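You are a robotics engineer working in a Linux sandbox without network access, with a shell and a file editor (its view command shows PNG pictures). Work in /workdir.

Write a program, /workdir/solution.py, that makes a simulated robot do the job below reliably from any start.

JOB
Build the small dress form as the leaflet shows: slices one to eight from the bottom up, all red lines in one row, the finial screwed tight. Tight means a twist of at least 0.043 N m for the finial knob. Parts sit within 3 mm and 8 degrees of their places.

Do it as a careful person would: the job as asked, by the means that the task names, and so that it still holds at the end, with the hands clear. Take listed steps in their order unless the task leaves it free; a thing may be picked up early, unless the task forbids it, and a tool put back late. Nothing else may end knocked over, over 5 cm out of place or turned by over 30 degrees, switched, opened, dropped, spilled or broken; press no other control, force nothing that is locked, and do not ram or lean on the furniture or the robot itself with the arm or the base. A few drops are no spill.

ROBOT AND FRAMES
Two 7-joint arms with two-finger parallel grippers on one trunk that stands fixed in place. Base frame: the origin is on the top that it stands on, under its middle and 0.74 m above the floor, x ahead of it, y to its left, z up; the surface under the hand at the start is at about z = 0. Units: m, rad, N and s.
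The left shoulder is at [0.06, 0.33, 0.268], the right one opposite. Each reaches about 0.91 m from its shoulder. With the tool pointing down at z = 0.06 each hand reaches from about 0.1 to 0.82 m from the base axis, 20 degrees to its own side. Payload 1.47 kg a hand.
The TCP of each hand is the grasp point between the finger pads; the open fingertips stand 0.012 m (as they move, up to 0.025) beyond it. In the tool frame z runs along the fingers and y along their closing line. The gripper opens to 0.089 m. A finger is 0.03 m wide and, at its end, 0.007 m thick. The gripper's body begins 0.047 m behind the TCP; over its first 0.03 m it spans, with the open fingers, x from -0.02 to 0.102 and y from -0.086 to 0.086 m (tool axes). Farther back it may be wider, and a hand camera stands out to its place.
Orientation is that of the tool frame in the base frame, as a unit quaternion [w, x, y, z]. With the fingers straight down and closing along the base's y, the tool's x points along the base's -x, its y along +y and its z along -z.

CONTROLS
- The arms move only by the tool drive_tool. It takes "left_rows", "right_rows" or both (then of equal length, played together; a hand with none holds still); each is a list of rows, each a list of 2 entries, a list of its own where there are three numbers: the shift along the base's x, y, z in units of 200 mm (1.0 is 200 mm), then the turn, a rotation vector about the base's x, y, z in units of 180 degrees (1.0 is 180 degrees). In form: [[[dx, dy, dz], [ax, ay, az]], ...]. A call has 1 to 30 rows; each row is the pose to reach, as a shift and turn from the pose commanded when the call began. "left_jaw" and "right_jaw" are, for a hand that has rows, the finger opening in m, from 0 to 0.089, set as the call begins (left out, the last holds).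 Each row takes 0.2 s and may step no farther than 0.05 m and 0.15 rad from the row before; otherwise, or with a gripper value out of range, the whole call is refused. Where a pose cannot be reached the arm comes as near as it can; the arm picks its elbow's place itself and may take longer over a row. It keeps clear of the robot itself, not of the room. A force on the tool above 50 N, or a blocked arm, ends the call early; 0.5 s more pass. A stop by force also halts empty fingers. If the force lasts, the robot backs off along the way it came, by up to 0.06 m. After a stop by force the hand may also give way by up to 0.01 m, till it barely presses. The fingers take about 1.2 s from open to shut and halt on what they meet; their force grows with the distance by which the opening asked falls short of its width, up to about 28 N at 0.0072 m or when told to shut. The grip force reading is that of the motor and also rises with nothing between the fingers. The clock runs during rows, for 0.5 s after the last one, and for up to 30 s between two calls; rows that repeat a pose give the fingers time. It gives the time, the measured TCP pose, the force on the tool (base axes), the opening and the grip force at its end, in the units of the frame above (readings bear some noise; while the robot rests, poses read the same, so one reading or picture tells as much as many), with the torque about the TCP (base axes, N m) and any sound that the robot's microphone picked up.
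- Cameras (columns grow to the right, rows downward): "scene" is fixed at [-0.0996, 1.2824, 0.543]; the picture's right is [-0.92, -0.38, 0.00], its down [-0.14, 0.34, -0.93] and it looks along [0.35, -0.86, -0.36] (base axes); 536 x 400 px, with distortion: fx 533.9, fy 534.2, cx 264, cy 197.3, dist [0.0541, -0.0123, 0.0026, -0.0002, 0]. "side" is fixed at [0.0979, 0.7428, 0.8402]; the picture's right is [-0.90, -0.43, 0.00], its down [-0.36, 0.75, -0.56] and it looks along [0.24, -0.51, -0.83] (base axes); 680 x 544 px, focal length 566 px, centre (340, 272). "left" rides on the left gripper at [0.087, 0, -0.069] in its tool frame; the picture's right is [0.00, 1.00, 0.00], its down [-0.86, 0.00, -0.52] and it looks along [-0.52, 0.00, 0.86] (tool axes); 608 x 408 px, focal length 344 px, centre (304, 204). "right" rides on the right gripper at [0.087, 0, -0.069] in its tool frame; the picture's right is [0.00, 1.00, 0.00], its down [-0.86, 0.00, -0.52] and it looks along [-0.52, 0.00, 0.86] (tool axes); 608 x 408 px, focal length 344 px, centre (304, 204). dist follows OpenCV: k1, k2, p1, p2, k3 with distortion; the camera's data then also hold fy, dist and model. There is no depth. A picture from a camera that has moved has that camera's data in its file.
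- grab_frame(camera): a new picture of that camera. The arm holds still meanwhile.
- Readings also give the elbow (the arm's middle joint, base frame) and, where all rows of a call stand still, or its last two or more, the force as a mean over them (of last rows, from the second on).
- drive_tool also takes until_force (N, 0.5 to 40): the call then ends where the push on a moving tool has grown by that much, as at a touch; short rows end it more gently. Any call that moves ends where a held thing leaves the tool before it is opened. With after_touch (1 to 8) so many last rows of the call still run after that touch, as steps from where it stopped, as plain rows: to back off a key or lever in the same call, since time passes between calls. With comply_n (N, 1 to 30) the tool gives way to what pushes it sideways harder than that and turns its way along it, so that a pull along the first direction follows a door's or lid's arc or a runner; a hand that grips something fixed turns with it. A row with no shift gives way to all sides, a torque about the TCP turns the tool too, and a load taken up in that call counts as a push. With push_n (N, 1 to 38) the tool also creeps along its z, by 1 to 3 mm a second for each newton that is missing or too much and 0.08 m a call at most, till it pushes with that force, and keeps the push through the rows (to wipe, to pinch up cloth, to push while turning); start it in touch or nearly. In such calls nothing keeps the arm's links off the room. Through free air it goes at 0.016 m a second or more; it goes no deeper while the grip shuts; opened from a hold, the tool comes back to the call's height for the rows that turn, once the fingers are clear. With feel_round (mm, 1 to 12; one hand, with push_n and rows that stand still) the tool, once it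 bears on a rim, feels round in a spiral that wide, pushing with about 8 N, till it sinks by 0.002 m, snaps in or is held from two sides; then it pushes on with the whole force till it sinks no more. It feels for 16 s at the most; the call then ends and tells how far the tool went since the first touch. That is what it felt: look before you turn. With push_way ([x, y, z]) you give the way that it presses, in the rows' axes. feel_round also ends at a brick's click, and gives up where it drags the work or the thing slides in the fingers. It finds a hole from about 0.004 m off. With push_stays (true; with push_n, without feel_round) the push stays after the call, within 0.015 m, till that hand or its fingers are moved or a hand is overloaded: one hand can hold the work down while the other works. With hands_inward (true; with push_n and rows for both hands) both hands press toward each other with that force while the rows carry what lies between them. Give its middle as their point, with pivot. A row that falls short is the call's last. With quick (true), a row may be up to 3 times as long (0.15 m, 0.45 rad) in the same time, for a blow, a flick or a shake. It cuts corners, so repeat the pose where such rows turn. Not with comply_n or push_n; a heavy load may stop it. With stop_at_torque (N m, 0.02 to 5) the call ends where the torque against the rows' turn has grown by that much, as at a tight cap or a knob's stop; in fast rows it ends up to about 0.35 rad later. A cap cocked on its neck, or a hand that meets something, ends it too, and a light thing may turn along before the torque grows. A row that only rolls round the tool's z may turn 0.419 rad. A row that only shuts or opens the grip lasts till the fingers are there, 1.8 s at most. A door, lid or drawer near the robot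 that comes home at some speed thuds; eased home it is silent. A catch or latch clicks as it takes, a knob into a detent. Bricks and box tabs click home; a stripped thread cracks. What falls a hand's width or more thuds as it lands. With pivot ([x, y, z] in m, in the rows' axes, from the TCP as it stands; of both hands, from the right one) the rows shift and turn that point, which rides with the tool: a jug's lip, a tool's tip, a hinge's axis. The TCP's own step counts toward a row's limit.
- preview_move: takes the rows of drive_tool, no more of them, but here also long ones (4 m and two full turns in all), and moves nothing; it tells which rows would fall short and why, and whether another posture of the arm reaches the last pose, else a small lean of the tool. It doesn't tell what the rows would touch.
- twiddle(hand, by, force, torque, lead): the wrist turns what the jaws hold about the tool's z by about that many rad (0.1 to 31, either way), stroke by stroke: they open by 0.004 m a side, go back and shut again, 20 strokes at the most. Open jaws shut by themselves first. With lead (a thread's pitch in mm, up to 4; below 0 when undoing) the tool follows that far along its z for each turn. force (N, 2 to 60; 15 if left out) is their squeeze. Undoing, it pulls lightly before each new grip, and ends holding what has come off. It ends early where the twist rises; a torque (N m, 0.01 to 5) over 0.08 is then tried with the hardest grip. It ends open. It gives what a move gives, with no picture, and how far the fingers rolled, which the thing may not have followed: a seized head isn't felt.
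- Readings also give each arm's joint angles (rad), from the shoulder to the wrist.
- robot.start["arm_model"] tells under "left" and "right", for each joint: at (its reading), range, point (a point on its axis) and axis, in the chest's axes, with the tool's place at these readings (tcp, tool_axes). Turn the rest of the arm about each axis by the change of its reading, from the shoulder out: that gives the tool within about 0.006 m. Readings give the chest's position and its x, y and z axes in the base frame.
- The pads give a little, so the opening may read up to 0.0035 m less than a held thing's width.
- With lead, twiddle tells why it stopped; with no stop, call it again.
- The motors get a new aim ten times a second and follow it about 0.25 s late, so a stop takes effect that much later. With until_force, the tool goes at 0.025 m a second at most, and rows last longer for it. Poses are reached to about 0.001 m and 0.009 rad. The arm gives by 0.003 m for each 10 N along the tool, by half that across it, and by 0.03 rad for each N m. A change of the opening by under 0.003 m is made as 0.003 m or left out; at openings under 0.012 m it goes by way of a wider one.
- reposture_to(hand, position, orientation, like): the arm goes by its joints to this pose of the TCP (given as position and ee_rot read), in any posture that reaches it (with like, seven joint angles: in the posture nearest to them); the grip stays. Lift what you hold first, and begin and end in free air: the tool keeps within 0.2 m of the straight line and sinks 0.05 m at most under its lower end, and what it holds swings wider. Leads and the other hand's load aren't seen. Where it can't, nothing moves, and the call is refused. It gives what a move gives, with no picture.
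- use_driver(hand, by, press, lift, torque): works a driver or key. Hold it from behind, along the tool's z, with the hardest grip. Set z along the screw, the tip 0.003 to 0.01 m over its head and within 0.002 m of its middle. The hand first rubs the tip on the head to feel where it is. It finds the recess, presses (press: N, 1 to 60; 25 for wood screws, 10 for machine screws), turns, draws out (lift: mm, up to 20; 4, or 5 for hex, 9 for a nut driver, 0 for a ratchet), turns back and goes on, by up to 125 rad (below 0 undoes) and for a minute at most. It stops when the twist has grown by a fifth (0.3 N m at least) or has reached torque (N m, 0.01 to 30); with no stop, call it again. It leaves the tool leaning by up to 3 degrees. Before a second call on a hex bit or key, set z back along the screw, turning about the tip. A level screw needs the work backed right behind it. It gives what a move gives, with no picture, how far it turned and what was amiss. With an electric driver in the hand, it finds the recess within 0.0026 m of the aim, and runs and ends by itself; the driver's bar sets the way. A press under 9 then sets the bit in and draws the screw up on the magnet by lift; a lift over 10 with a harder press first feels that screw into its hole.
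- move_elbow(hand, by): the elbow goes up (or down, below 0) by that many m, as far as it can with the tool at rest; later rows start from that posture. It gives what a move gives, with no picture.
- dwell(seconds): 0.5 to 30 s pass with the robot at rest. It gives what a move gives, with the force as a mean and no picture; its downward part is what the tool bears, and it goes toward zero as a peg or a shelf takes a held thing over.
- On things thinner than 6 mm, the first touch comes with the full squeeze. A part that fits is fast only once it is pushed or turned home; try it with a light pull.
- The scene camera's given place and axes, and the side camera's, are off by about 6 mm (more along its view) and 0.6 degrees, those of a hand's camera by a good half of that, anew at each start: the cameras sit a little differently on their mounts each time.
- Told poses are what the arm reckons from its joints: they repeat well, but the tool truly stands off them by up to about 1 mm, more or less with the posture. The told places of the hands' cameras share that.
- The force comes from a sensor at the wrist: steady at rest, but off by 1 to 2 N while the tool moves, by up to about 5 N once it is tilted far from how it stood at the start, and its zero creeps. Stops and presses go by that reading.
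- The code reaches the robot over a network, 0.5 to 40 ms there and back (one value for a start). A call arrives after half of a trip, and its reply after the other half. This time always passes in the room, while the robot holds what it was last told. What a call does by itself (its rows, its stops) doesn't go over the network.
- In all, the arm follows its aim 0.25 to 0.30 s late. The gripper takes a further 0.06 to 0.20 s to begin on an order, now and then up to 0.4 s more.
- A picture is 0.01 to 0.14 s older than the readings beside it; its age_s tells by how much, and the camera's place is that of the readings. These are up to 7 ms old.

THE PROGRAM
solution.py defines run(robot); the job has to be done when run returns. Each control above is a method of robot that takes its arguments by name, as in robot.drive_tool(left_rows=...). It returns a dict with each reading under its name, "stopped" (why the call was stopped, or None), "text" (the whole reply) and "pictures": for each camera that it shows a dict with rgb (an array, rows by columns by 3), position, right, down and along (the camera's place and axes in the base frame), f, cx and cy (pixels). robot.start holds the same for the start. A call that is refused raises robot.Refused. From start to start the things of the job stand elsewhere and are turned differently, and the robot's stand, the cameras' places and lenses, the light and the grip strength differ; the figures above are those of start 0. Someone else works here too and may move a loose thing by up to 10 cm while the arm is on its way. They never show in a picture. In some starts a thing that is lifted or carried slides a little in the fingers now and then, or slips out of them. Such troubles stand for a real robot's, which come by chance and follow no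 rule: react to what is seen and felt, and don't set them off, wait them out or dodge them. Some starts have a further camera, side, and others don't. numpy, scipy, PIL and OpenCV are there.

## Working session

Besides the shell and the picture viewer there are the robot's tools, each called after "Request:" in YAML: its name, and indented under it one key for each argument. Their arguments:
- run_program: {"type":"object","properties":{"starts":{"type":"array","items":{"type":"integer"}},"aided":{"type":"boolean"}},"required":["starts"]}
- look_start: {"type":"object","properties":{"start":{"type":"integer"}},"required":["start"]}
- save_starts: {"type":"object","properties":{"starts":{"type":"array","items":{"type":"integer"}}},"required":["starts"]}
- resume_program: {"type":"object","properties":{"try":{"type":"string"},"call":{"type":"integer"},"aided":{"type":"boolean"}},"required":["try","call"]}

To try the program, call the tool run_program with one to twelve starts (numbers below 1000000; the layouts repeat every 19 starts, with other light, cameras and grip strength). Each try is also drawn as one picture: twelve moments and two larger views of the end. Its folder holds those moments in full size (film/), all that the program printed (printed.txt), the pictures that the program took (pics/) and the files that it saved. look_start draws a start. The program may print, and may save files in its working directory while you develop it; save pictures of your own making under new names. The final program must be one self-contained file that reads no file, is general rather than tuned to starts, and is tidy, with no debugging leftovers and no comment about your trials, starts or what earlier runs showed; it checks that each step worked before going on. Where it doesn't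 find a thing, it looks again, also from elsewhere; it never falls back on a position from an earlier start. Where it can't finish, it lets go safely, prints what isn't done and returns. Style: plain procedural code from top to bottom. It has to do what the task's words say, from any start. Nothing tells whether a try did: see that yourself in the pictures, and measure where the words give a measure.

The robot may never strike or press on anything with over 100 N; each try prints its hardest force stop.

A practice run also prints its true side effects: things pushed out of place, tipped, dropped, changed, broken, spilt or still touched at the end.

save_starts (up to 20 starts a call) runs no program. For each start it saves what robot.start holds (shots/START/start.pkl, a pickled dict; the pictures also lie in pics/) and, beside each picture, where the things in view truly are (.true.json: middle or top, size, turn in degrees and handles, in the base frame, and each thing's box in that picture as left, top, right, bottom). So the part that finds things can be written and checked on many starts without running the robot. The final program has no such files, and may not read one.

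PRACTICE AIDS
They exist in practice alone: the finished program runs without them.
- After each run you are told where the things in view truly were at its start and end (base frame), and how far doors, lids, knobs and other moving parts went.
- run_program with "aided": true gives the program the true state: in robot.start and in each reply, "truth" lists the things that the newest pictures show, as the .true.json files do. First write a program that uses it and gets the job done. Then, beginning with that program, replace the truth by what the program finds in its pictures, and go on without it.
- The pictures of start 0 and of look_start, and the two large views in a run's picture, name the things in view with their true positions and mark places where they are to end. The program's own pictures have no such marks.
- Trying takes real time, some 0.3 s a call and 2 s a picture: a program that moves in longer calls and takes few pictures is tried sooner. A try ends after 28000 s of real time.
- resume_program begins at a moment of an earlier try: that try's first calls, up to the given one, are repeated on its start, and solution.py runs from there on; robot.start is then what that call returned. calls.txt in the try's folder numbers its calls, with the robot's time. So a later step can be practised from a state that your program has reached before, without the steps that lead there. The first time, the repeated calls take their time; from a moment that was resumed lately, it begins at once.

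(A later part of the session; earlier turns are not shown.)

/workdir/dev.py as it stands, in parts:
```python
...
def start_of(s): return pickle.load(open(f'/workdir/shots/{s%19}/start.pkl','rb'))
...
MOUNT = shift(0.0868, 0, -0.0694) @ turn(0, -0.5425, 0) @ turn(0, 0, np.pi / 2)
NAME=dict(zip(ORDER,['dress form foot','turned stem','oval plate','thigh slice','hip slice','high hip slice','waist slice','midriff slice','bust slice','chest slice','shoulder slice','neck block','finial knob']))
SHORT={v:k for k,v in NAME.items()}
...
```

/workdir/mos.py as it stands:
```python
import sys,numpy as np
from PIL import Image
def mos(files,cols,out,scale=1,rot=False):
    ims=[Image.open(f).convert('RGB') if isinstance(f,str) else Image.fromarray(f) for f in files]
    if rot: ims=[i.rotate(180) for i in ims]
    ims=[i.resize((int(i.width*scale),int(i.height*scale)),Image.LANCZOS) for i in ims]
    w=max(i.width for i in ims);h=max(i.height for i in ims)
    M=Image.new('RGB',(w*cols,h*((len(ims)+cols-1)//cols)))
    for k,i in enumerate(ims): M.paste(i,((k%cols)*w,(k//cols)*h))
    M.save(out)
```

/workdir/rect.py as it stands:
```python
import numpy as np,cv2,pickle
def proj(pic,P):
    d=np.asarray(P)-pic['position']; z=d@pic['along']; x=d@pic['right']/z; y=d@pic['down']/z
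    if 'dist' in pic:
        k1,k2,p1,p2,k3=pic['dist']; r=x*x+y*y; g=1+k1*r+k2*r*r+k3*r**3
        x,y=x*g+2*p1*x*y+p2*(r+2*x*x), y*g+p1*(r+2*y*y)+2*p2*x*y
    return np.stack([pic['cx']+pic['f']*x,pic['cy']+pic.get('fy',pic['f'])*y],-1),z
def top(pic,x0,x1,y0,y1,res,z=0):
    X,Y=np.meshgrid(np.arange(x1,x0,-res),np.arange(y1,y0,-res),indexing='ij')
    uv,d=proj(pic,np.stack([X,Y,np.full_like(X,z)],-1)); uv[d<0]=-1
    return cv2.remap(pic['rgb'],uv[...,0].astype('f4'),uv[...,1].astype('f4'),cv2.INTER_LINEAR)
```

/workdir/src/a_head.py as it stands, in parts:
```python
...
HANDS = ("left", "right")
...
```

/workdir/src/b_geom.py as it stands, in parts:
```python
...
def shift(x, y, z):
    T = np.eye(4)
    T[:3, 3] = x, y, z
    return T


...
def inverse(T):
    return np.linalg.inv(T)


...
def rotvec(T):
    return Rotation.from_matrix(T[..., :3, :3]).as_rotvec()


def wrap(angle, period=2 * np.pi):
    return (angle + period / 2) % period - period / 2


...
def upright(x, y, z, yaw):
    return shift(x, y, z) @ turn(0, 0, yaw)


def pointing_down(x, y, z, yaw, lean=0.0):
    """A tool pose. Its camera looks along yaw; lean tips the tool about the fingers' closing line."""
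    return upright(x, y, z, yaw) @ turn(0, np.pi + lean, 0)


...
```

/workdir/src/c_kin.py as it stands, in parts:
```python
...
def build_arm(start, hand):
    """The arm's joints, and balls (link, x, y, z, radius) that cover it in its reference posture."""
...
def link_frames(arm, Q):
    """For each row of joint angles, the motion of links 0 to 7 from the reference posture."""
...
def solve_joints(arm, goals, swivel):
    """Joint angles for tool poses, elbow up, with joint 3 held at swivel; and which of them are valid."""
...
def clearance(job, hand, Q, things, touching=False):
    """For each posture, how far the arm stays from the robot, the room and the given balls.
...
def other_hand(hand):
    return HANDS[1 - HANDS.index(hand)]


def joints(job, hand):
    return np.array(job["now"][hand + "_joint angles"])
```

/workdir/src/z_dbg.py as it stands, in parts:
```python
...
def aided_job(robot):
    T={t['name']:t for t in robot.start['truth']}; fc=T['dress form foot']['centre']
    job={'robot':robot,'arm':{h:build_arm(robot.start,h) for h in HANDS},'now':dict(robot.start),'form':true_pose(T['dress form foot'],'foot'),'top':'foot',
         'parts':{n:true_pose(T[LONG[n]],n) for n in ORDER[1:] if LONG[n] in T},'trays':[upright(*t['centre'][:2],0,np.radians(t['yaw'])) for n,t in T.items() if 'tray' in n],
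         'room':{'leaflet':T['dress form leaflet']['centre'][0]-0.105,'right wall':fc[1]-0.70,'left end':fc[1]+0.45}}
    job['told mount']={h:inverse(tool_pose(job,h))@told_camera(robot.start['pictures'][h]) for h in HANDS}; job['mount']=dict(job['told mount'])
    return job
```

View /workdir/runs/011_start8/film.png

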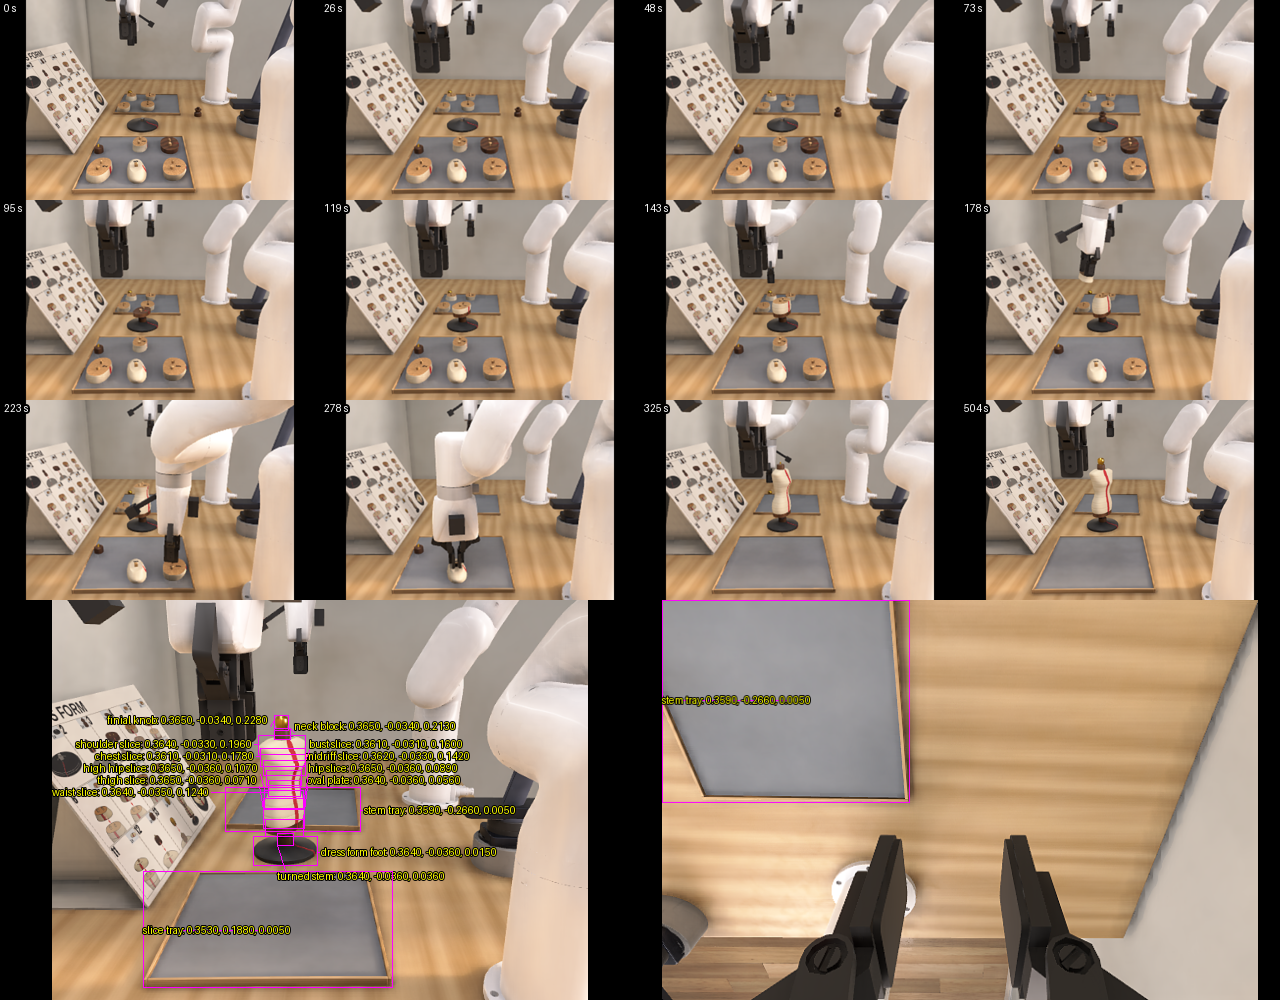

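```bash
cd /workdir; cat > feas2.py <<'EOF'
from dev import *
np.set_printoptions(suppress=True,linewidth=170,precision=2)
S=start_of(0); arm={h:build_arm(S,h) for h in HANDS}
print(arm['left']['range'],arm['left']['at'])
def ik(arm,goal,Q):
    Q=Q.copy()
    for _ in range(40):
        frames=link_frames(arm,Q); now=frames[:,7]@arm['tool']
        error=np.hstack([(goal-now)[:,:3,3],0.2*rotvec(goal@inverse(now))])
        axes=(frames[:,:7,:3,:3]@arm['axis'][...,None])[...,0]
        points=(frames[:,:7,:3,:3]@arm['point'][...,None])[...,0]+frames[:,:7,:3,3]
        J=np.concatenate([np.cross(axes,now[:,None,:3,3]-points),0.2*axes],2)
        step=(J@np.linalg.solve(J.transpose(0,2,1)@J+1e-4*np.eye(6),error[...,None]))[...,0]
        Q+=step/np.maximum(1,np.abs(step).max(1)/0.4)[:,None]
        Q[:,::2]=wrap(Q[:,::2]); Q=np.clip(Q,arm['range'][:,0]+0.1,arm['range'][:,1]-0.1)
    return Q,np.linalg.norm(error,axis=1)<0.001
rng=np.random.default_rng(0)
def test(fx,fy,yaw,lf):
    job={'arm':arm,'now':dict(S),'form':upright(fx,fy,0,yaw),'top':'neck block','room':{'leaflet':lf,'right wall':fy-0.7,'left end':fy+0.45}}
    best=(-1,)
    ring=np.vstack([[[fx+0.093*np.cos(a),fy+0.093*np.sin(a),0.25+0.082,0.023] for a in np.arange(24)*np.pi/12],[[fx+0.064*np.cos(a),fy+0.064*np.sin(a),0.25+0.06,0.025] for a in np.arange(16)*np.pi/8]])
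    for h in HANDS:
        o=other_hand(h)
        Qo,ok=solve_joints(arm[o],np.array([pointing_down(fx,fy,0.25,np.pi)]),0)
        job['now'][o+'_joint angles']=Qo[0]
        G=[];K=[]
        for a in (0,np.pi):
            for e in (0,12,24):
                for sg in (1,-1):
                    G.append(pointing_down(fx,fy,0.2,yaw+a,sg*np.radians(90-e))@shift(0,0,-0.018)); K.append((a,e,sg))
        n=10; G=np.repeat(np.array(G),n,0); Q0=rng.normal(size=(len(G),7))*[0.7,0.4,0.7,0.5,1.5,0.8,1.5]+[0,0,0,1.6,0,1,0]
        Q0[:,0]+=np.arctan2(fy-arm[h]['point'][0,1],fx)*arm[h]['axis'][0,2]
        Q,ok=ik(arm[h],G,Q0)
        if not ok.any(): continue
        idx=np.flatnonzero(ok); g=clearance(job,h,Q[ok],ring,True); i=g.argmax()
        if g[i]>best[0]: best=(g[i],h,K[idx[i]//n],Q[idx[i]])
    return best
for fx,fy,d in [(0.21,0.01,0.2),(0.23,0.16,0.24),(0.28,-0.095,0.23),(0.28,0.215,0.14),(0.39,0.01,0.13),(0.38,0.21,0.14),(0.34,0.1,0.18)]:
    print(fx,fy,' '.join('%d:%s%d'%(y,b[1][0]+str(b[2][1]*b[2][2])+'/' if len(b)>1 else '',b[0]*1000) for y in range(0,180,15) for b in [test(fx,fy,np.radians(y),fx+d)]))
EOF
time python feas2.py
```

```text
[[-3.05  3.05]
 [-2.02  2.06]
 [-3.05  3.05]
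 [-0.05  3.16]
 [-3.05  3.05]
 [-1.66  3.11]
 [-3.05  3.05]] [-1.45 -0.3   1.11  2.    0.28  1.29  2.7 ]
0.21 0.01 0:r0/0 15:l0/0 30:l0/2 45:l0/5 60:l0/2 75:l0/0 90:r0/0 105:l0/0 120:r0/2 135:r0/5 150:r0/2 165:r0/0
0.23 0.16 0:r0/0 15:l0/0 30:l0/2 45:l0/5 60:r0/2 75:l0/0 90:r0/-1 105:r0/0 120:r0/2 135:r0/5 150:l0/2 165:r0/0
0.28 -0.095 0:l0/0 15:r0/0 30:l0/2 45:l0/5 60:l0/2 75:r0/0 90:r0/0 105:l0/0 120:r0/2 135:l0/5 150:r0/2 165:r0/0
0.28 0.215 0:l-12/-10 15:l0/0 30:l0/2 45:l0/5 60:l0/2 75:l0/0 90:l0/-1 105:l0/0 120:r0/2 135:r0/5 150:r-12/-6 165:r-12/-9
0.39 0.01 0:l0/0 15:l0/0 30:r0/2 45:l0/5 60:l0/2 75:l0/0 90:r0/-1 105:l0/0 120:l0/2 135:r0/5 150:l0/2 165:l0/0
0.38 0.21 0:r0/-1 15:l0/0 30:r0/2 45:r0/5 60:l0/2 75:l0/0 90:l0/-1 105:l0/0 120:l0/2 135:l0/5 150:r-12/-6 165:l-12/-9
0.34 0.1 0:l0/0 15:l0/0 30:r0/2 45:l0/5 60:l0/2 75:r0/0 90:l0/-1 105:r0/0 120:r0/2 135:r0/5 150:r0/2 165:l0/0
real	0m8.259s
user	0m8.033s
sys	0m0.270s
```

```bash
cd /workdir && ls && wc -l src/*.py ex6.py dev.py feas2.py && cat src/a_head.py src/b_geom.py src/c_kin.py
```

```text
ba.pkl
ba2.pkl
dev.py
dig.pkl
ex6.py
ex7.py
ex8.py
feas.py
feas2.py
lay.txt
mos.py
old
pics
rect.py
runs
shots
show.py
solution.py
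src
start0
t2.py
truth0.pkl
v
   14 src/a_head.py
   56 src/b_geom.py
  134 src/c_kin.py
  144 src/d_move.py
  122 src/e_parts.py
  231 src/f_fit.py
   43 src/z_dbg.py
  130 ex6.py
   39 dev.py
   39 feas2.py
  952 total
"""Builds the small dress form: stem, plate, slices one to eight, neck block and finial on the foot.

Each hand camera is calibrated on the spot. Parts are found in a survey and measured by fitting their
outlines to close pictures: before the grasp, in the fingers, and on the form. Units: m, rad, N.
"""
import cv2
import numpy as np
from scipy.spatial.distance import cdist
from scipy.spatial.transform import Rotation

HANDS = ("left", "right")
UP = np.array([0.0, 0.0, 1.0])
OPEN = 0.089


# ---------------------------------------------------------------- poses (4 x 4 matrices)

def shift(x, y, z):
    T = np.eye(4)
    T[:3, 3] = x, y, z
    return T


def turn(x, y, z):
    T = np.eye(4)
    T[:3, :3] = Rotation.from_rotvec([x, y, z]).as_matrix()
    return T


def inverse(T):
    return np.linalg.inv(T)


def apply(T, points):
    return np.asarray(points) @ T[:3, :3].T + T[:3, 3]


def rotvec(T):
    return Rotation.from_matrix(T[..., :3, :3]).as_rotvec()


def wrap(angle, period=2 * np.pi):
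    return (angle + period / 2) % period - period / 2


def unit(v):
    return v / np.maximum(np.linalg.norm(v, axis=-1, keepdims=True), 1e-12)


def upright(x, y, z, yaw):
    return shift(x, y, z) @ turn(0, 0, yaw)


def pointing_down(x, y, z, yaw, lean=0.0):
    """A tool pose. Its camera looks along yaw; lean tips the tool about the fingers' closing line."""
    return upright(x, y, z, yaw) @ turn(0, np.pi + lean, 0)


def yaw_of(T):
    return np.arctan2(-T[0, 1], T[1, 1])


def tilt_of(T):
    return np.arccos(np.clip(T[2, 2], -1, 1))


def fingertip(width):
    """How far the fingertips stand beyond the TCP: the fingers ride on 55 mm links."""
    return np.sqrt(0.055 ** 2 - (width / 2 - 0.009) ** 2) - 0.030


# ---------------------------------------------------------------- arm model and clearances

def ball_row(a, b, radius):
    a, b = np.asarray(a, float), np.asarray(b, float)
    count = int(np.ceil(np.linalg.norm(b - a) / max(0.9 * radius, 0.015))) + 1
    return np.column_stack([np.linspace(a, b, count), np.full(count, radius)])


def pedestal_balls():
    """The robot's own camera stand between the arms."""
    return np.vstack([ball_row([0, 0, 0.005], [0, 0, 0.04], 0.052),
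                      ball_row([-0.065, 0.014, 0.095], [0.064, 0.014, 0.095], 0.017),
                      ball_row([-0.065, -0.014, 0.095], [0.064, -0.014, 0.095], 0.017),
                      ball_row([0.005, 0, 0.11], [-0.24, 0, 0.9], 0.02)])


def build_arm(start, hand):
    """The arm's joints, and balls (link, x, y, z, radius) that cover it in its reference posture."""
    model = start["arm_model"][hand]
    axis = unit(np.array(model["axis"]))
    point = np.array(model["point"]) + start["chest position"]
    tool = shift(*np.add(model["tcp"], start["chest position"]))
    tool[:3, :3] = Rotation.from_matrix(np.array(model["tool_axes"]).T).as_matrix()
    shoulder, elbow, wrist = point[1], point[3], point[4]
    upper = unit(point[2] - shoulder)
    fore = axis[4] * np.sign(axis[4] @ (wrist - elbow))
    side2, side4, side6 = axis[1::2] * axis[0, 2]
    rods = [(0, shoulder - 0.24 * UP, shoulder - 0.11 * UP, 0.05),
            (1, shoulder - 0.07 * UP, shoulder, 0.052),
            (1, shoulder, shoulder + 0.07 * side2, 0.052),
            (2, shoulder + 0.075 * side2, shoulder + 0.075 * side2 + 0.1 * upper, 0.048),
            (2, shoulder + 0.075 * side2 + 0.1 * upper, shoulder + 0.15 * upper, 0.048),
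            (3, shoulder + 0.2 * upper, elbow, 0.05),
            (3, elbow, elbow - 0.06 * side4, 0.048),
            (4, elbow - 0.06 * side4, wrist - 0.25 * fore - 0.05 * side4, 0.046),
            (4, wrist - 0.25 * fore - 0.05 * side4, wrist - 0.19 * fore, 0.046),
            (5, wrist - 0.15 * fore, wrist + 0.055 * side6, 0.042),
            (6, wrist, apply(tool, [0, 0, -0.26]), 0.044)]
    for a, b, radius in [([0, 0, -0.22], [0, 0, -0.12], 0.046),
                         ([0, -0.025, -0.09], [0, 0.025, -0.09], 0.04),
                         ([0, -0.064, -0.06], [0, 0.064, -0.06], 0.025),
                         ([-0.047, -0.01, -0.11], [-0.047, 0.01, -0.11], 0.028),
                         ([0.04, 0, -0.12], [0.08, 0, -0.095], 0.013),
                         ([0.093, 0, -0.082], [0.093, 0, -0.082], 0.023),
                         ([0, -0.045, -0.02], [0, 0.045, -0.02], 0.02),
                         ([0, -0.04, 0.005], [0, 0.04, 0.005], 0.02),
                         ([-0.025, 0, 0.012], [0.025, 0, 0.012], 0.026)]:
        rods.append((7, apply(tool, a), apply(tool, b), radius))
    balls = np.array([[link, *ball] for link, a, b, radius in rods for ball in ball_row(a, b, radius)])
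    return {"axis": axis, "point": point, "tool": tool, "at": np.array(model["at"]),
            "range": np.array(model["range"]), "link": balls[:, 0].astype(int), "balls": balls[:, 1:],
            "tip": (balls[:, 0] == 7) & (apply(inverse(tool), balls[:, 1:4])[:, 2] > -0.03)}


def link_frames(arm, Q):
    """For each row of joint angles, the motion of links 0 to 7 from the reference posture."""
    frames = [np.tile(np.eye(4), (len(Q), 1, 1))]
    for axis, point, angle in zip(arm["axis"], arm["point"], (Q - arm["at"]).T):
        K = np.cross(np.eye(3), axis)
        step = frames[0].copy()
        step[:, :3, :3] += np.sin(angle)[:, None, None] * K + (1 - np.cos(angle))[:, None, None] * (K @ K)
        step[:, :3, 3] = point - step[:, :3, :3] @ point
        frames.append(frames[-1] @ step)
    return np.stack(frames, 1)


def tool_poses(arm, Q):
    return link_frames(arm, np.atleast_2d(Q))[:, 7] @ arm["tool"]


def ball_centres(arm, Q):
    frames = link_frames(arm, np.atleast_2d(Q))[:, arm["link"]]
    return (frames[..., :3, :3] @ arm["balls"][:, :3, None])[..., 0] + frames[..., :3, 3]


def solve_joints(arm, goals, swivel):
    """Joint angles for tool poses, elbow up, with joint 3 held at swivel; and which of them are valid."""
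    away = goals[:, :3, 3] - 0.25 * goals[:, :3, 2] - arm["point"][0]
    bearing = np.arctan2(away[:, 1], away[:, 0])
    Q = np.tile([0, -0.4, 0, 2.3, 0, 1.1, 0], (len(goals), 1))
    Q[:, 2] = swivel
    Q[:, 0] = bearing * arm["axis"][0, 2] - Q[:, 2]
    Q[:, 6] = (bearing - np.arctan2(-goals[:, 0, 1], goals[:, 1, 1]) + np.pi) * arm["axis"][0, 2]
    for _ in range(20):
        frames = link_frames(arm, Q)
        now = frames[:, 7] @ arm["tool"]
        error = np.hstack([(goals - now)[:, :3, 3], 0.2 * rotvec(goals @ inverse(now))])
        axes = (frames[:, :7, :3, :3] @ arm["axis"][..., None])[..., 0]
        points = (frames[:, :7, :3, :3] @ arm["point"][..., None])[..., 0] + frames[:, :7, :3, 3]
        J = np.concatenate([np.cross(axes, now[:, None, :3, 3] - points), 0.2 * axes], 2)
        J[:, 2] = 0
        step = (J @ np.linalg.solve(J.transpose(0, 2, 1) @ J + 1e-5 * np.eye(6), error[..., None]))[..., 0]
        Q += step / np.maximum(1, np.abs(step).max(1) / 0.4)[:, None]
    Q[:, ::2] = wrap(Q[:, ::2])
    inside = (Q > arm["range"][:, 0] + 0.06) & (Q < arm["range"][:, 1] - 0.06)
    return Q, inside.all(1) & (np.linalg.norm(error, axis=1) < 0.001)


def ball_gaps(centres, radii, others):
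    """For each posture, the least distance between its balls and fixed balls (x, y, z, radius)."""
    distance = cdist(centres.reshape(-1, 3), others[:, :3]) - others[:, 3]
    return (distance.min(1).reshape(centres.shape[:2]) - radii).min(1)


def clearance(job, hand, Q, things, touching=False):
    """For each posture, how far the arm stays from the robot, the room and the given balls.

    When touching, the fingers and their load are left out, and the hand may come down to the table.
    """
    arm, room, other = job["arm"][hand], job["room"], job["arm"][other_hand(hand)]
    keep = ~arm["tip"] if touching else slice(None)
    centres, radii, link = ball_centres(arm, Q)[:, keep], arm["balls"][keep, 3], arm["link"][keep]
    inner, outer = link <= 2, link >= 5
    apart = np.linalg.norm(centres[:, inner, None] - centres[:, None, outer], axis=3)
    own = (apart - radii[inner, None] - radii[outer]).min((1, 2))
    centres, radii = centres[:, link > 0], radii[link > 0]
    robot = np.column_stack([ball_centres(other, joints(job, other_hand(hand)))[0], other["balls"][:, 3]])
    x, y, z = centres.transpose(2, 0, 1)
    leaflet = np.maximum(0.81 * (room["leaflet"] - x) + 0.59 * z, room["leaflet"] - x)
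    walls = np.minimum.reduce([y - room["right wall"], room["leaflet"] + 0.21 - x, leaflet,
                               np.maximum(room["left end"] - y, z - 0.13), z - (0.005 if touching else 0.04)])
    return np.minimum.reduce([own - 0.008, (walls - radii).min(1),
                              ball_gaps(centres, radii, robot) - 0.015,
                              ball_gaps(centres, radii, np.vstack([pedestal_balls(), things]))])


def other_hand(hand):
    return HANDS[1 - HANDS.index(hand)]


def joints(job, hand):
    return np.array(job["now"][hand + "_joint angles"])
```

```bash
cd /workdir && cat src/d_move.py src/e_parts.py
```

```text
# ---------------------------------------------------------------- moving

def call(job, control, **arguments):
    reply = getattr(job["robot"], control)(**arguments)
    job["now"].update(reply)
    return reply


def tool_pose(job, hand):
    T = shift(*job["now"][hand + "_position"])
    T[:3, :3] = Rotation.from_quat(np.roll(job["now"][hand + "_ee_rot"], -1)).as_matrix()
    return T


def jaw_of(job, hand):
    return job["now"][hand + "_grip_width"]


def drive(job, hand, rows, **options):
    """Plays rows of (shift, rotation vector), both taken from where the hand is now."""
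    rows = [[(np.asarray(move) / 0.2).tolist(), (np.asarray(spin) / np.pi).tolist()] for move, spin in rows]
    return call(job, "drive_tool", **{hand + "_rows": rows}, **options)


def rows_to(job, hand, goal, stride):
    here = tool_pose(job, hand)
    move, spin = (goal - here)[:3, 3], rotvec(goal @ inverse(here))
    count = int(np.clip(np.ceil(max(np.linalg.norm(move) / stride, np.linalg.norm(spin) / 0.13)), 1, 30))
    return [(move * part, spin * part) for part in np.arange(1, count + 1) / count]


def glide(job, hand, goal, stride=0.025, **options):
    """A short straight move. True if the hand arrived."""
    reply = drive(job, hand, rows_to(job, hand, goal, stride), **options)
    return not reply["stopped"] and np.linalg.norm((goal - tool_pose(job, hand))[:3, 3]) < 0.004


def set_jaw(job, hand, width):
    drive(job, hand, [(np.zeros(3), np.zeros(3))], **{hand + "_jaw": float(np.clip(width, 0, OPEN))})


def form_balls(job):
    if job["form"] is None:
        return np.zeros((0, 4))
    base = job["form"][:3, 3] * [1, 1, 0]
    return ball_row(base, base + max(SEATS[job["top"]] - 0.005, 0) * UP, 0.05)


def postures(job, hand, strokes, touching=False):
    """For each stroke (a few tool poses in a line), the best joint angles at its start and its clearance.

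    The clearance is negative where the arm can't make the stroke.
    """
    strokes = np.array(strokes)
    count, length = strokes.shape[:2]
    best, gaps = np.zeros((count, 7)), np.full(count, -1.0)
    for swivel in (0, 0.45, -0.45, 0.9, -0.9, 1.3, -1.3):
        todo = np.flatnonzero(gaps < 0.02)
        if len(todo) == 0:
            break
        Q, valid = solve_joints(job["arm"][hand], strokes[todo].reshape(-1, 4, 4), swivel)
        Q = Q.reshape(-1, length, 7)
        valid = valid.reshape(-1, length).all(1) & (np.abs(Q[..., 6]).max(1) < 2.75) & (np.ptp(Q, axis=1).max(1) < 1.5)
        if valid.any():
            todo, Q = todo[valid], Q[valid]
            things = np.zeros((0, 4)) if touching == "form" else form_balls(job)
            gap = clearance(job, hand, Q.reshape(-1, 7), things, bool(touching)).reshape(-1, length).min(1)
            better = gap > gaps[todo] + 0.003
            best[todo[better]], gaps[todo[better]] = Q[better, 0], gap[better]
    return best, gaps


def route(job, hand, start, end):
    """Postures that lead from start to end by straight joint moves, or None."""
    things = form_balls(job)
    need = np.minimum(0.02, clearance(job, hand, np.array([start, end]), things) - 0.003)

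    def free(a, b, at_a=0.02, at_b=0.02):
        span = np.abs(a - b).max()
        part = np.linspace(0, 1, int(span / 0.05) + 2)
        wanted = np.minimum(0.02, np.minimum(at_a + 0.01 * span * part, at_b + 0.01 * span * (1 - part)))
        Q = a + part[:, None] * (b - a)
        return all(np.all(clearance(job, hand, Q[k::4], things) >= wanted[k::4]) for k in range(min(4, len(Q))))

    if free(start, end, *need):
        return [end]
    rng = np.random.default_rng(0)
    centres = np.array([start, end, (start + end) / 2])[rng.integers(0, 3, 900)]
    vias = centres + rng.normal(size=(900, 7)) * [0.4, 0.3, 0.3, 0.3, 0.2, 0.3, 0.6]
    limits = job["arm"][hand]["range"]
    vias = np.clip(vias, limits[:, 0] + 0.1, limits[:, 1] - 0.1)
    vias = vias[tool_poses(job["arm"][hand], vias)[:, 2, 2] < -0.8]
    vias = vias[clearance(job, hand, vias, things) > 0.03]
    weight = np.array([1, 1.5, 1, 1.5, 1, 1, 0.2])
    length = [np.linalg.norm((vias - q) * weight, axis=1) for q in (start, end)]
    for via in vias[np.argsort(length[0] + length[1])[:40]]:
        if free(start, via, at_a=need[0]) and free(via, end, at_b=need[1]):
            return [via, end]
    firsts = [via for via in vias[np.argsort(length[0])[:40]] if free(start, via, at_a=need[0])]
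    lasts = [via for via in vias[np.argsort(length[1])[:40]] if free(via, end, at_b=need[1])]
    pairs = sorted(((a, b) for a in firsts for b in lasts), key=lambda p: np.linalg.norm((p[0] - p[1]) * weight))
    for a, b in pairs[::max(1, len(pairs) // 80)]:
        if free(a, b):
            return [a, b, end]
    return None


def travel(job, hand, goal, posture=None):
    """A long move through free air. True if the hand arrived."""
    if posture is None:
        (posture,), (gap,) = postures(job, hand, [[goal]])
        if gap < 0.002:
            return False
    path = route(job, hand, joints(job, hand), posture)
    if path is None:
        return False
    for Q, T in zip(path, [*tool_poses(job["arm"][hand], np.array(path))[:-1], goal]):
        quaternion = np.roll(Rotation.from_matrix(T[:3, :3]).as_quat(), 1)
        try:
            reply = call(job, "reposture_to", hand=hand, position=T[:3, 3].tolist(),
                         orientation=quaternion.tolist(), like=Q.tolist())
        except job["robot"].Refused:
            return False
        if reply["stopped"]:
            return False
    return np.linalg.norm((goal - tool_pose(job, hand))[:3, 3]) < 0.004



def park(job, hand):
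    """Takes the arm out of the other's way."""
    side = 1 if hand == "left" else -1
    for x, y, z in ((0.36, 0.42, 0.3), (0.3, 0.36, 0.33), (0.4, 0.32, 0.36)):
        goal = pointing_down(x, job["form"][1, 3] + side * y, z, np.pi)
        if np.linalg.norm((goal - tool_pose(job, hand))[:3, 3]) < 0.01 or travel(job, hand, goal):
            return True
    return False


def look(job, hand):
    picture = call(job, "grab_frame", camera=hand)["pictures"][hand]
    tool = told_camera(picture) @ inverse(job["told mount"][hand])
    return make_view(picture, tool, job["mount"][hand], jaw_of(job, hand))


# ---------------------------------------------------------------- the parts (sizes in mm)
# A part's frame: origin under its middle, z up, the red line toward -y, the thick peg toward -x.

SLICES = [f"slice {number}" for number in range(1, 9)]
ORDER = ["foot", "stem", "plate", *SLICES, "neck block", "finial"]
SECTIONS = np.array([(40.0, 25.0, 27.0), (41.6, 25.8, 29.8), (38.1, 24.6, 27.3), (30.9, 21.5, 20.5),
                     (28.4, 21.2, 19.1), (33.0, 26.6, 20.5), (37.0, 31.9, 22.3), (42.8, 23.8, 22.6)])
BULGES = np.array([(1.3, 0.9, 1.2), (1.1, 1.0, 0.8), (1.1, 0.4, 0.1), (-0.1, -0.3, 0.0),
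                   (0.8, -0.7, 0.3), (0.1, -0.1, 0.4), (0.7, 0.8, 1.1)])
SHOULDER = [(0, 42.8, 23.8, 22.6), (4, 44.6, 22.4, 22.0), (8, 45.2, 20.3, 21.1), (12, 42.3, 17.8, 19.5),
            (15, 36.6, 16.6, 17.8), (18, 30.9, 14.9, 15.8)]
RED_WIDTHS = [10.4, 10.0, 8.3, 7.1, 7.5, 9.4, 10.0, 11.0]
RED = np.array([0.75, -1.25, 0.5], np.float32)
DARK = np.array([-0.4, -0.4, -0.2], np.float32)
DIGITS = """
...---.. ..-++-.. .-###+.. ..-###-. .------. ........ .+####+. ...--...
..-+#-.. .-####+. .+#+##-. ..-###-. .+####-. ..-++-.. .+++##+. .-####-.
.-###-.. .+#+-##. .++--#+. ..+#+#-. .+#+--.. .-####-. ....+#+. .+#++#+.
..-+#-.. .##--##. ....+#+. ..#++#-. .+#--... .+#--#+. ...-##-. .+#--#+.
...+#-.. .-+.-#+. ...-##-. .-#-+#-. .+####-. .+#-.--. ...-#+.. .+#-+#+.
...+#-.. ....+#-. ...-##-. .+#.+#-. .+#++#+. .##---.. ...+#-.. .-####-.
...+#-.. ...-#+.. ....+#+. .++.+#-. .--.-#+. .#####-. ..-##... .+#++#-.
...+#-.. ..-##-.. .++.-#+. .#+-+#+. ....-#+. .##++#+. ..-#+... .+#--#+.
...+#-.. ..+#-... .##.-#+. -######. .++.-#+. .##--#+. ..+#-... .+#.-#+.
...+#-.. .-##-... .+#+##-. .---+#+. .##--#+. .##--#+. ..##-... .+#--#+.
...+#-.. .+####+. .-+##+.. ....+#-. .+####-. .+#++#+. .-##.... .-####-.
...++-.. .++++++. ........ .....-.. ..++++.. .-####-. ..--.... ..+++-..
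""".split()


def oval(z, half_length, front, back, power=2.27, count=64):
    angle = (np.arange(count) + 0.5) * 2 * np.pi / count
    x, y = np.cos(angle), np.sin(angle)
    radius = (np.abs(x) ** power + np.abs(y) ** power) ** (-1 / power)
    return np.column_stack([half_length * radius * x, np.where(y < 0, front, back) * radius * y, np.full(count, z)])


def turned(profile, x=0.0, count=32):
    return np.array([oval(z, r, r, r, 2, count) + [x, 0, 0] for z, r in profile])


def square_peg(bottom, top, half):
    return np.array([[(x, y, z) for x, y in ((half, half), (-half, half), (-half, -half), (half, -half))]
                     for z in (bottom, top)])


def round_pegs(z):
    return [turned([(z, r), (z + 6.6, r)], x, 16) for x, r in ((-12, 4.55), (12, 3.25))]


def solid(pieces, rise, period, red=(), red_width=0.0):
    """A model made of convex pieces, each a pile of rings, with a red line along the (y, z) points of red.

    The next part sits higher by rise. The part looks the same after a turn by period.
    """
    vertices, built = np.zeros((0, 3)), []
    for rings in pieces:
        index = len(vertices) + np.arange(rings.size // 3).reshape(rings.shape[:2])
        ahead = np.roll(rings, -1, 1)
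        sides = unit(np.cross(ahead[1:] - rings[:-1], rings[1:] - ahead[:-1]))
        above = np.concatenate([sides[1:], np.broadcast_to(UP, sides[:1].shape)])
        edges = np.stack([np.stack([index[1:], np.roll(index[1:], -1, 1)], 2), np.stack([index[:-1], index[1:]], 2)])
        normals = np.stack([np.stack([sides, above], 2), np.stack([sides, np.roll(sides, 1, 1)], 2)])
        sharp = normals.prod(3).sum(3) < 0.62
        built.append({"index": index.ravel(), "edges": edges[sharp], "normals": normals[sharp],
                      "red": np.zeros(sharp.sum(), bool)})
        vertices = np.vstack([vertices, rings.reshape(-1, 3)])
    body = built[0]
    for side in (1, -1) if len(red) else ():
        path = np.column_stack([np.full(len(red), side * red_width / 2), red])
        index = len(vertices) + np.arange(len(path))
        outward = unit(np.cross([1, 0, 0], np.diff(path, axis=0)))
        body["edges"] = np.vstack([body["edges"], np.column_stack([index[:-1], index[1:]])[:, ::side]])
        body["normals"] = np.vstack([body["normals"], np.stack([outward, outward], 1)])
        body["red"] = np.append(body["red"], np.ones(len(outward), bool))
        vertices = np.vstack([vertices, path])
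    return {"vertices": vertices / 1000, "pieces": built, "rise": rise / 1000, "period": period,
            "body": pieces[0].reshape(-1, 3) / 1000, "radius": np.hypot(*vertices[:, :2].T).max() / 1000}


def slice_model(k):
    if k < 7:
        rings = [(18 * u, *((1 - u) * SECTIONS[k] + u * SECTIONS[k + 1] + 4 * u * (1 - u) * BULGES[k]))
                 for u in np.linspace(0, 1, 5)]
        pegs, red, digit_at = round_pegs(18), rings, (0, -13)
    else:
        rings, pegs, red, digit_at = SHOULDER, [square_peg(18, 24.4, 4.0)], SHOULDER[:4], (19, 0)
    model = solid([np.array([oval(*ring) for ring in rings]), *pegs], 18, 2 * np.pi,
                  [(-front, z) for z, _, front, _ in red], RED_WIDTHS[k])
    ink = np.pad([[".-+#".index(c) / 3 for c in row] for row in DIGITS[k::8]], 1)
    x, y = np.meshgrid(np.arange(-4.5, 5), np.arange(6.5, -7, -1))
    return marked(model, x + digit_at[0], y + digit_at[1], 18 + 0 * x, cv2.GaussianBlur(ink, (0, 0), 0.5), DARK)


def marked(model, x, y, z, ink, colour):
    """Adds the print by which a part and its front are known: how much of the colour lies at which points."""
    model["mark"] = np.column_stack([x.ravel(), y.ravel(), z.ravel()]) / 1000
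    model["ink"], model["colour"] = unit((ink - ink.mean()).ravel()), colour
    return model


def lined(model, near, far):
    """Adds a red line on the part's top, between two (y, z) points, as its mark."""
    x, part = np.meshgrid(np.arange(-6.0, 7), np.linspace(0, 1, 10))
    y, z = (a + (b - a) * part for a, b in zip(near, far))
    return marked(model, x, y, z, np.exp(-(x / 1.6) ** 2), RED)


MODELS = {
    "foot": lined(solid([turned([(0, 55.3), (5.9, 55.3), (8.8, 52.3), (18, 12)], count=72), square_peg(18, 27.5, 5.1)],
                        18, 2 * np.pi, [(-52, 9.2), (-24, 13.2), (-17, 16.4)], 2.8), (-24, 13.2), (-48, 9.8)),
    "stem": solid([turned([(0, 14), (12.6, 14), (20.4, 9)]), turned([(20.4, 9), (27.6, 13.1)]),
                   square_peg(28, 34.3, 5.1)], 28, np.pi / 2),
    "plate": lined(solid([np.array([oval(z, *SECTIONS[0]) for z in (0, 12)]), *round_pegs(12)],
                         12, 2 * np.pi, [(-25.3, 0), (-25.3, 12.3), (-11, 12.3)], 2.1), (-12, 12.3), (-22, 12.3)),
    **{name: slice_model(k) for k, name in enumerate(SLICES)},
    "neck block": solid([turned([(0, 12.8), (14.9, 12.6)]), turned([(16, 2.8), (23.5, 2.6)], count=16)], 16, 0),
    "finial": solid([turned([(0, 8.9), (4, 9.7), (8, 10.5), (12, 10.9), (15, 10.5), (18, 9.1), (20, 5.2), (21, 2)])],
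                    21, 0)}
SEATS = dict(zip(ORDER, np.cumsum([0] + [MODELS[name]["rise"] for name in ORDER])))
```

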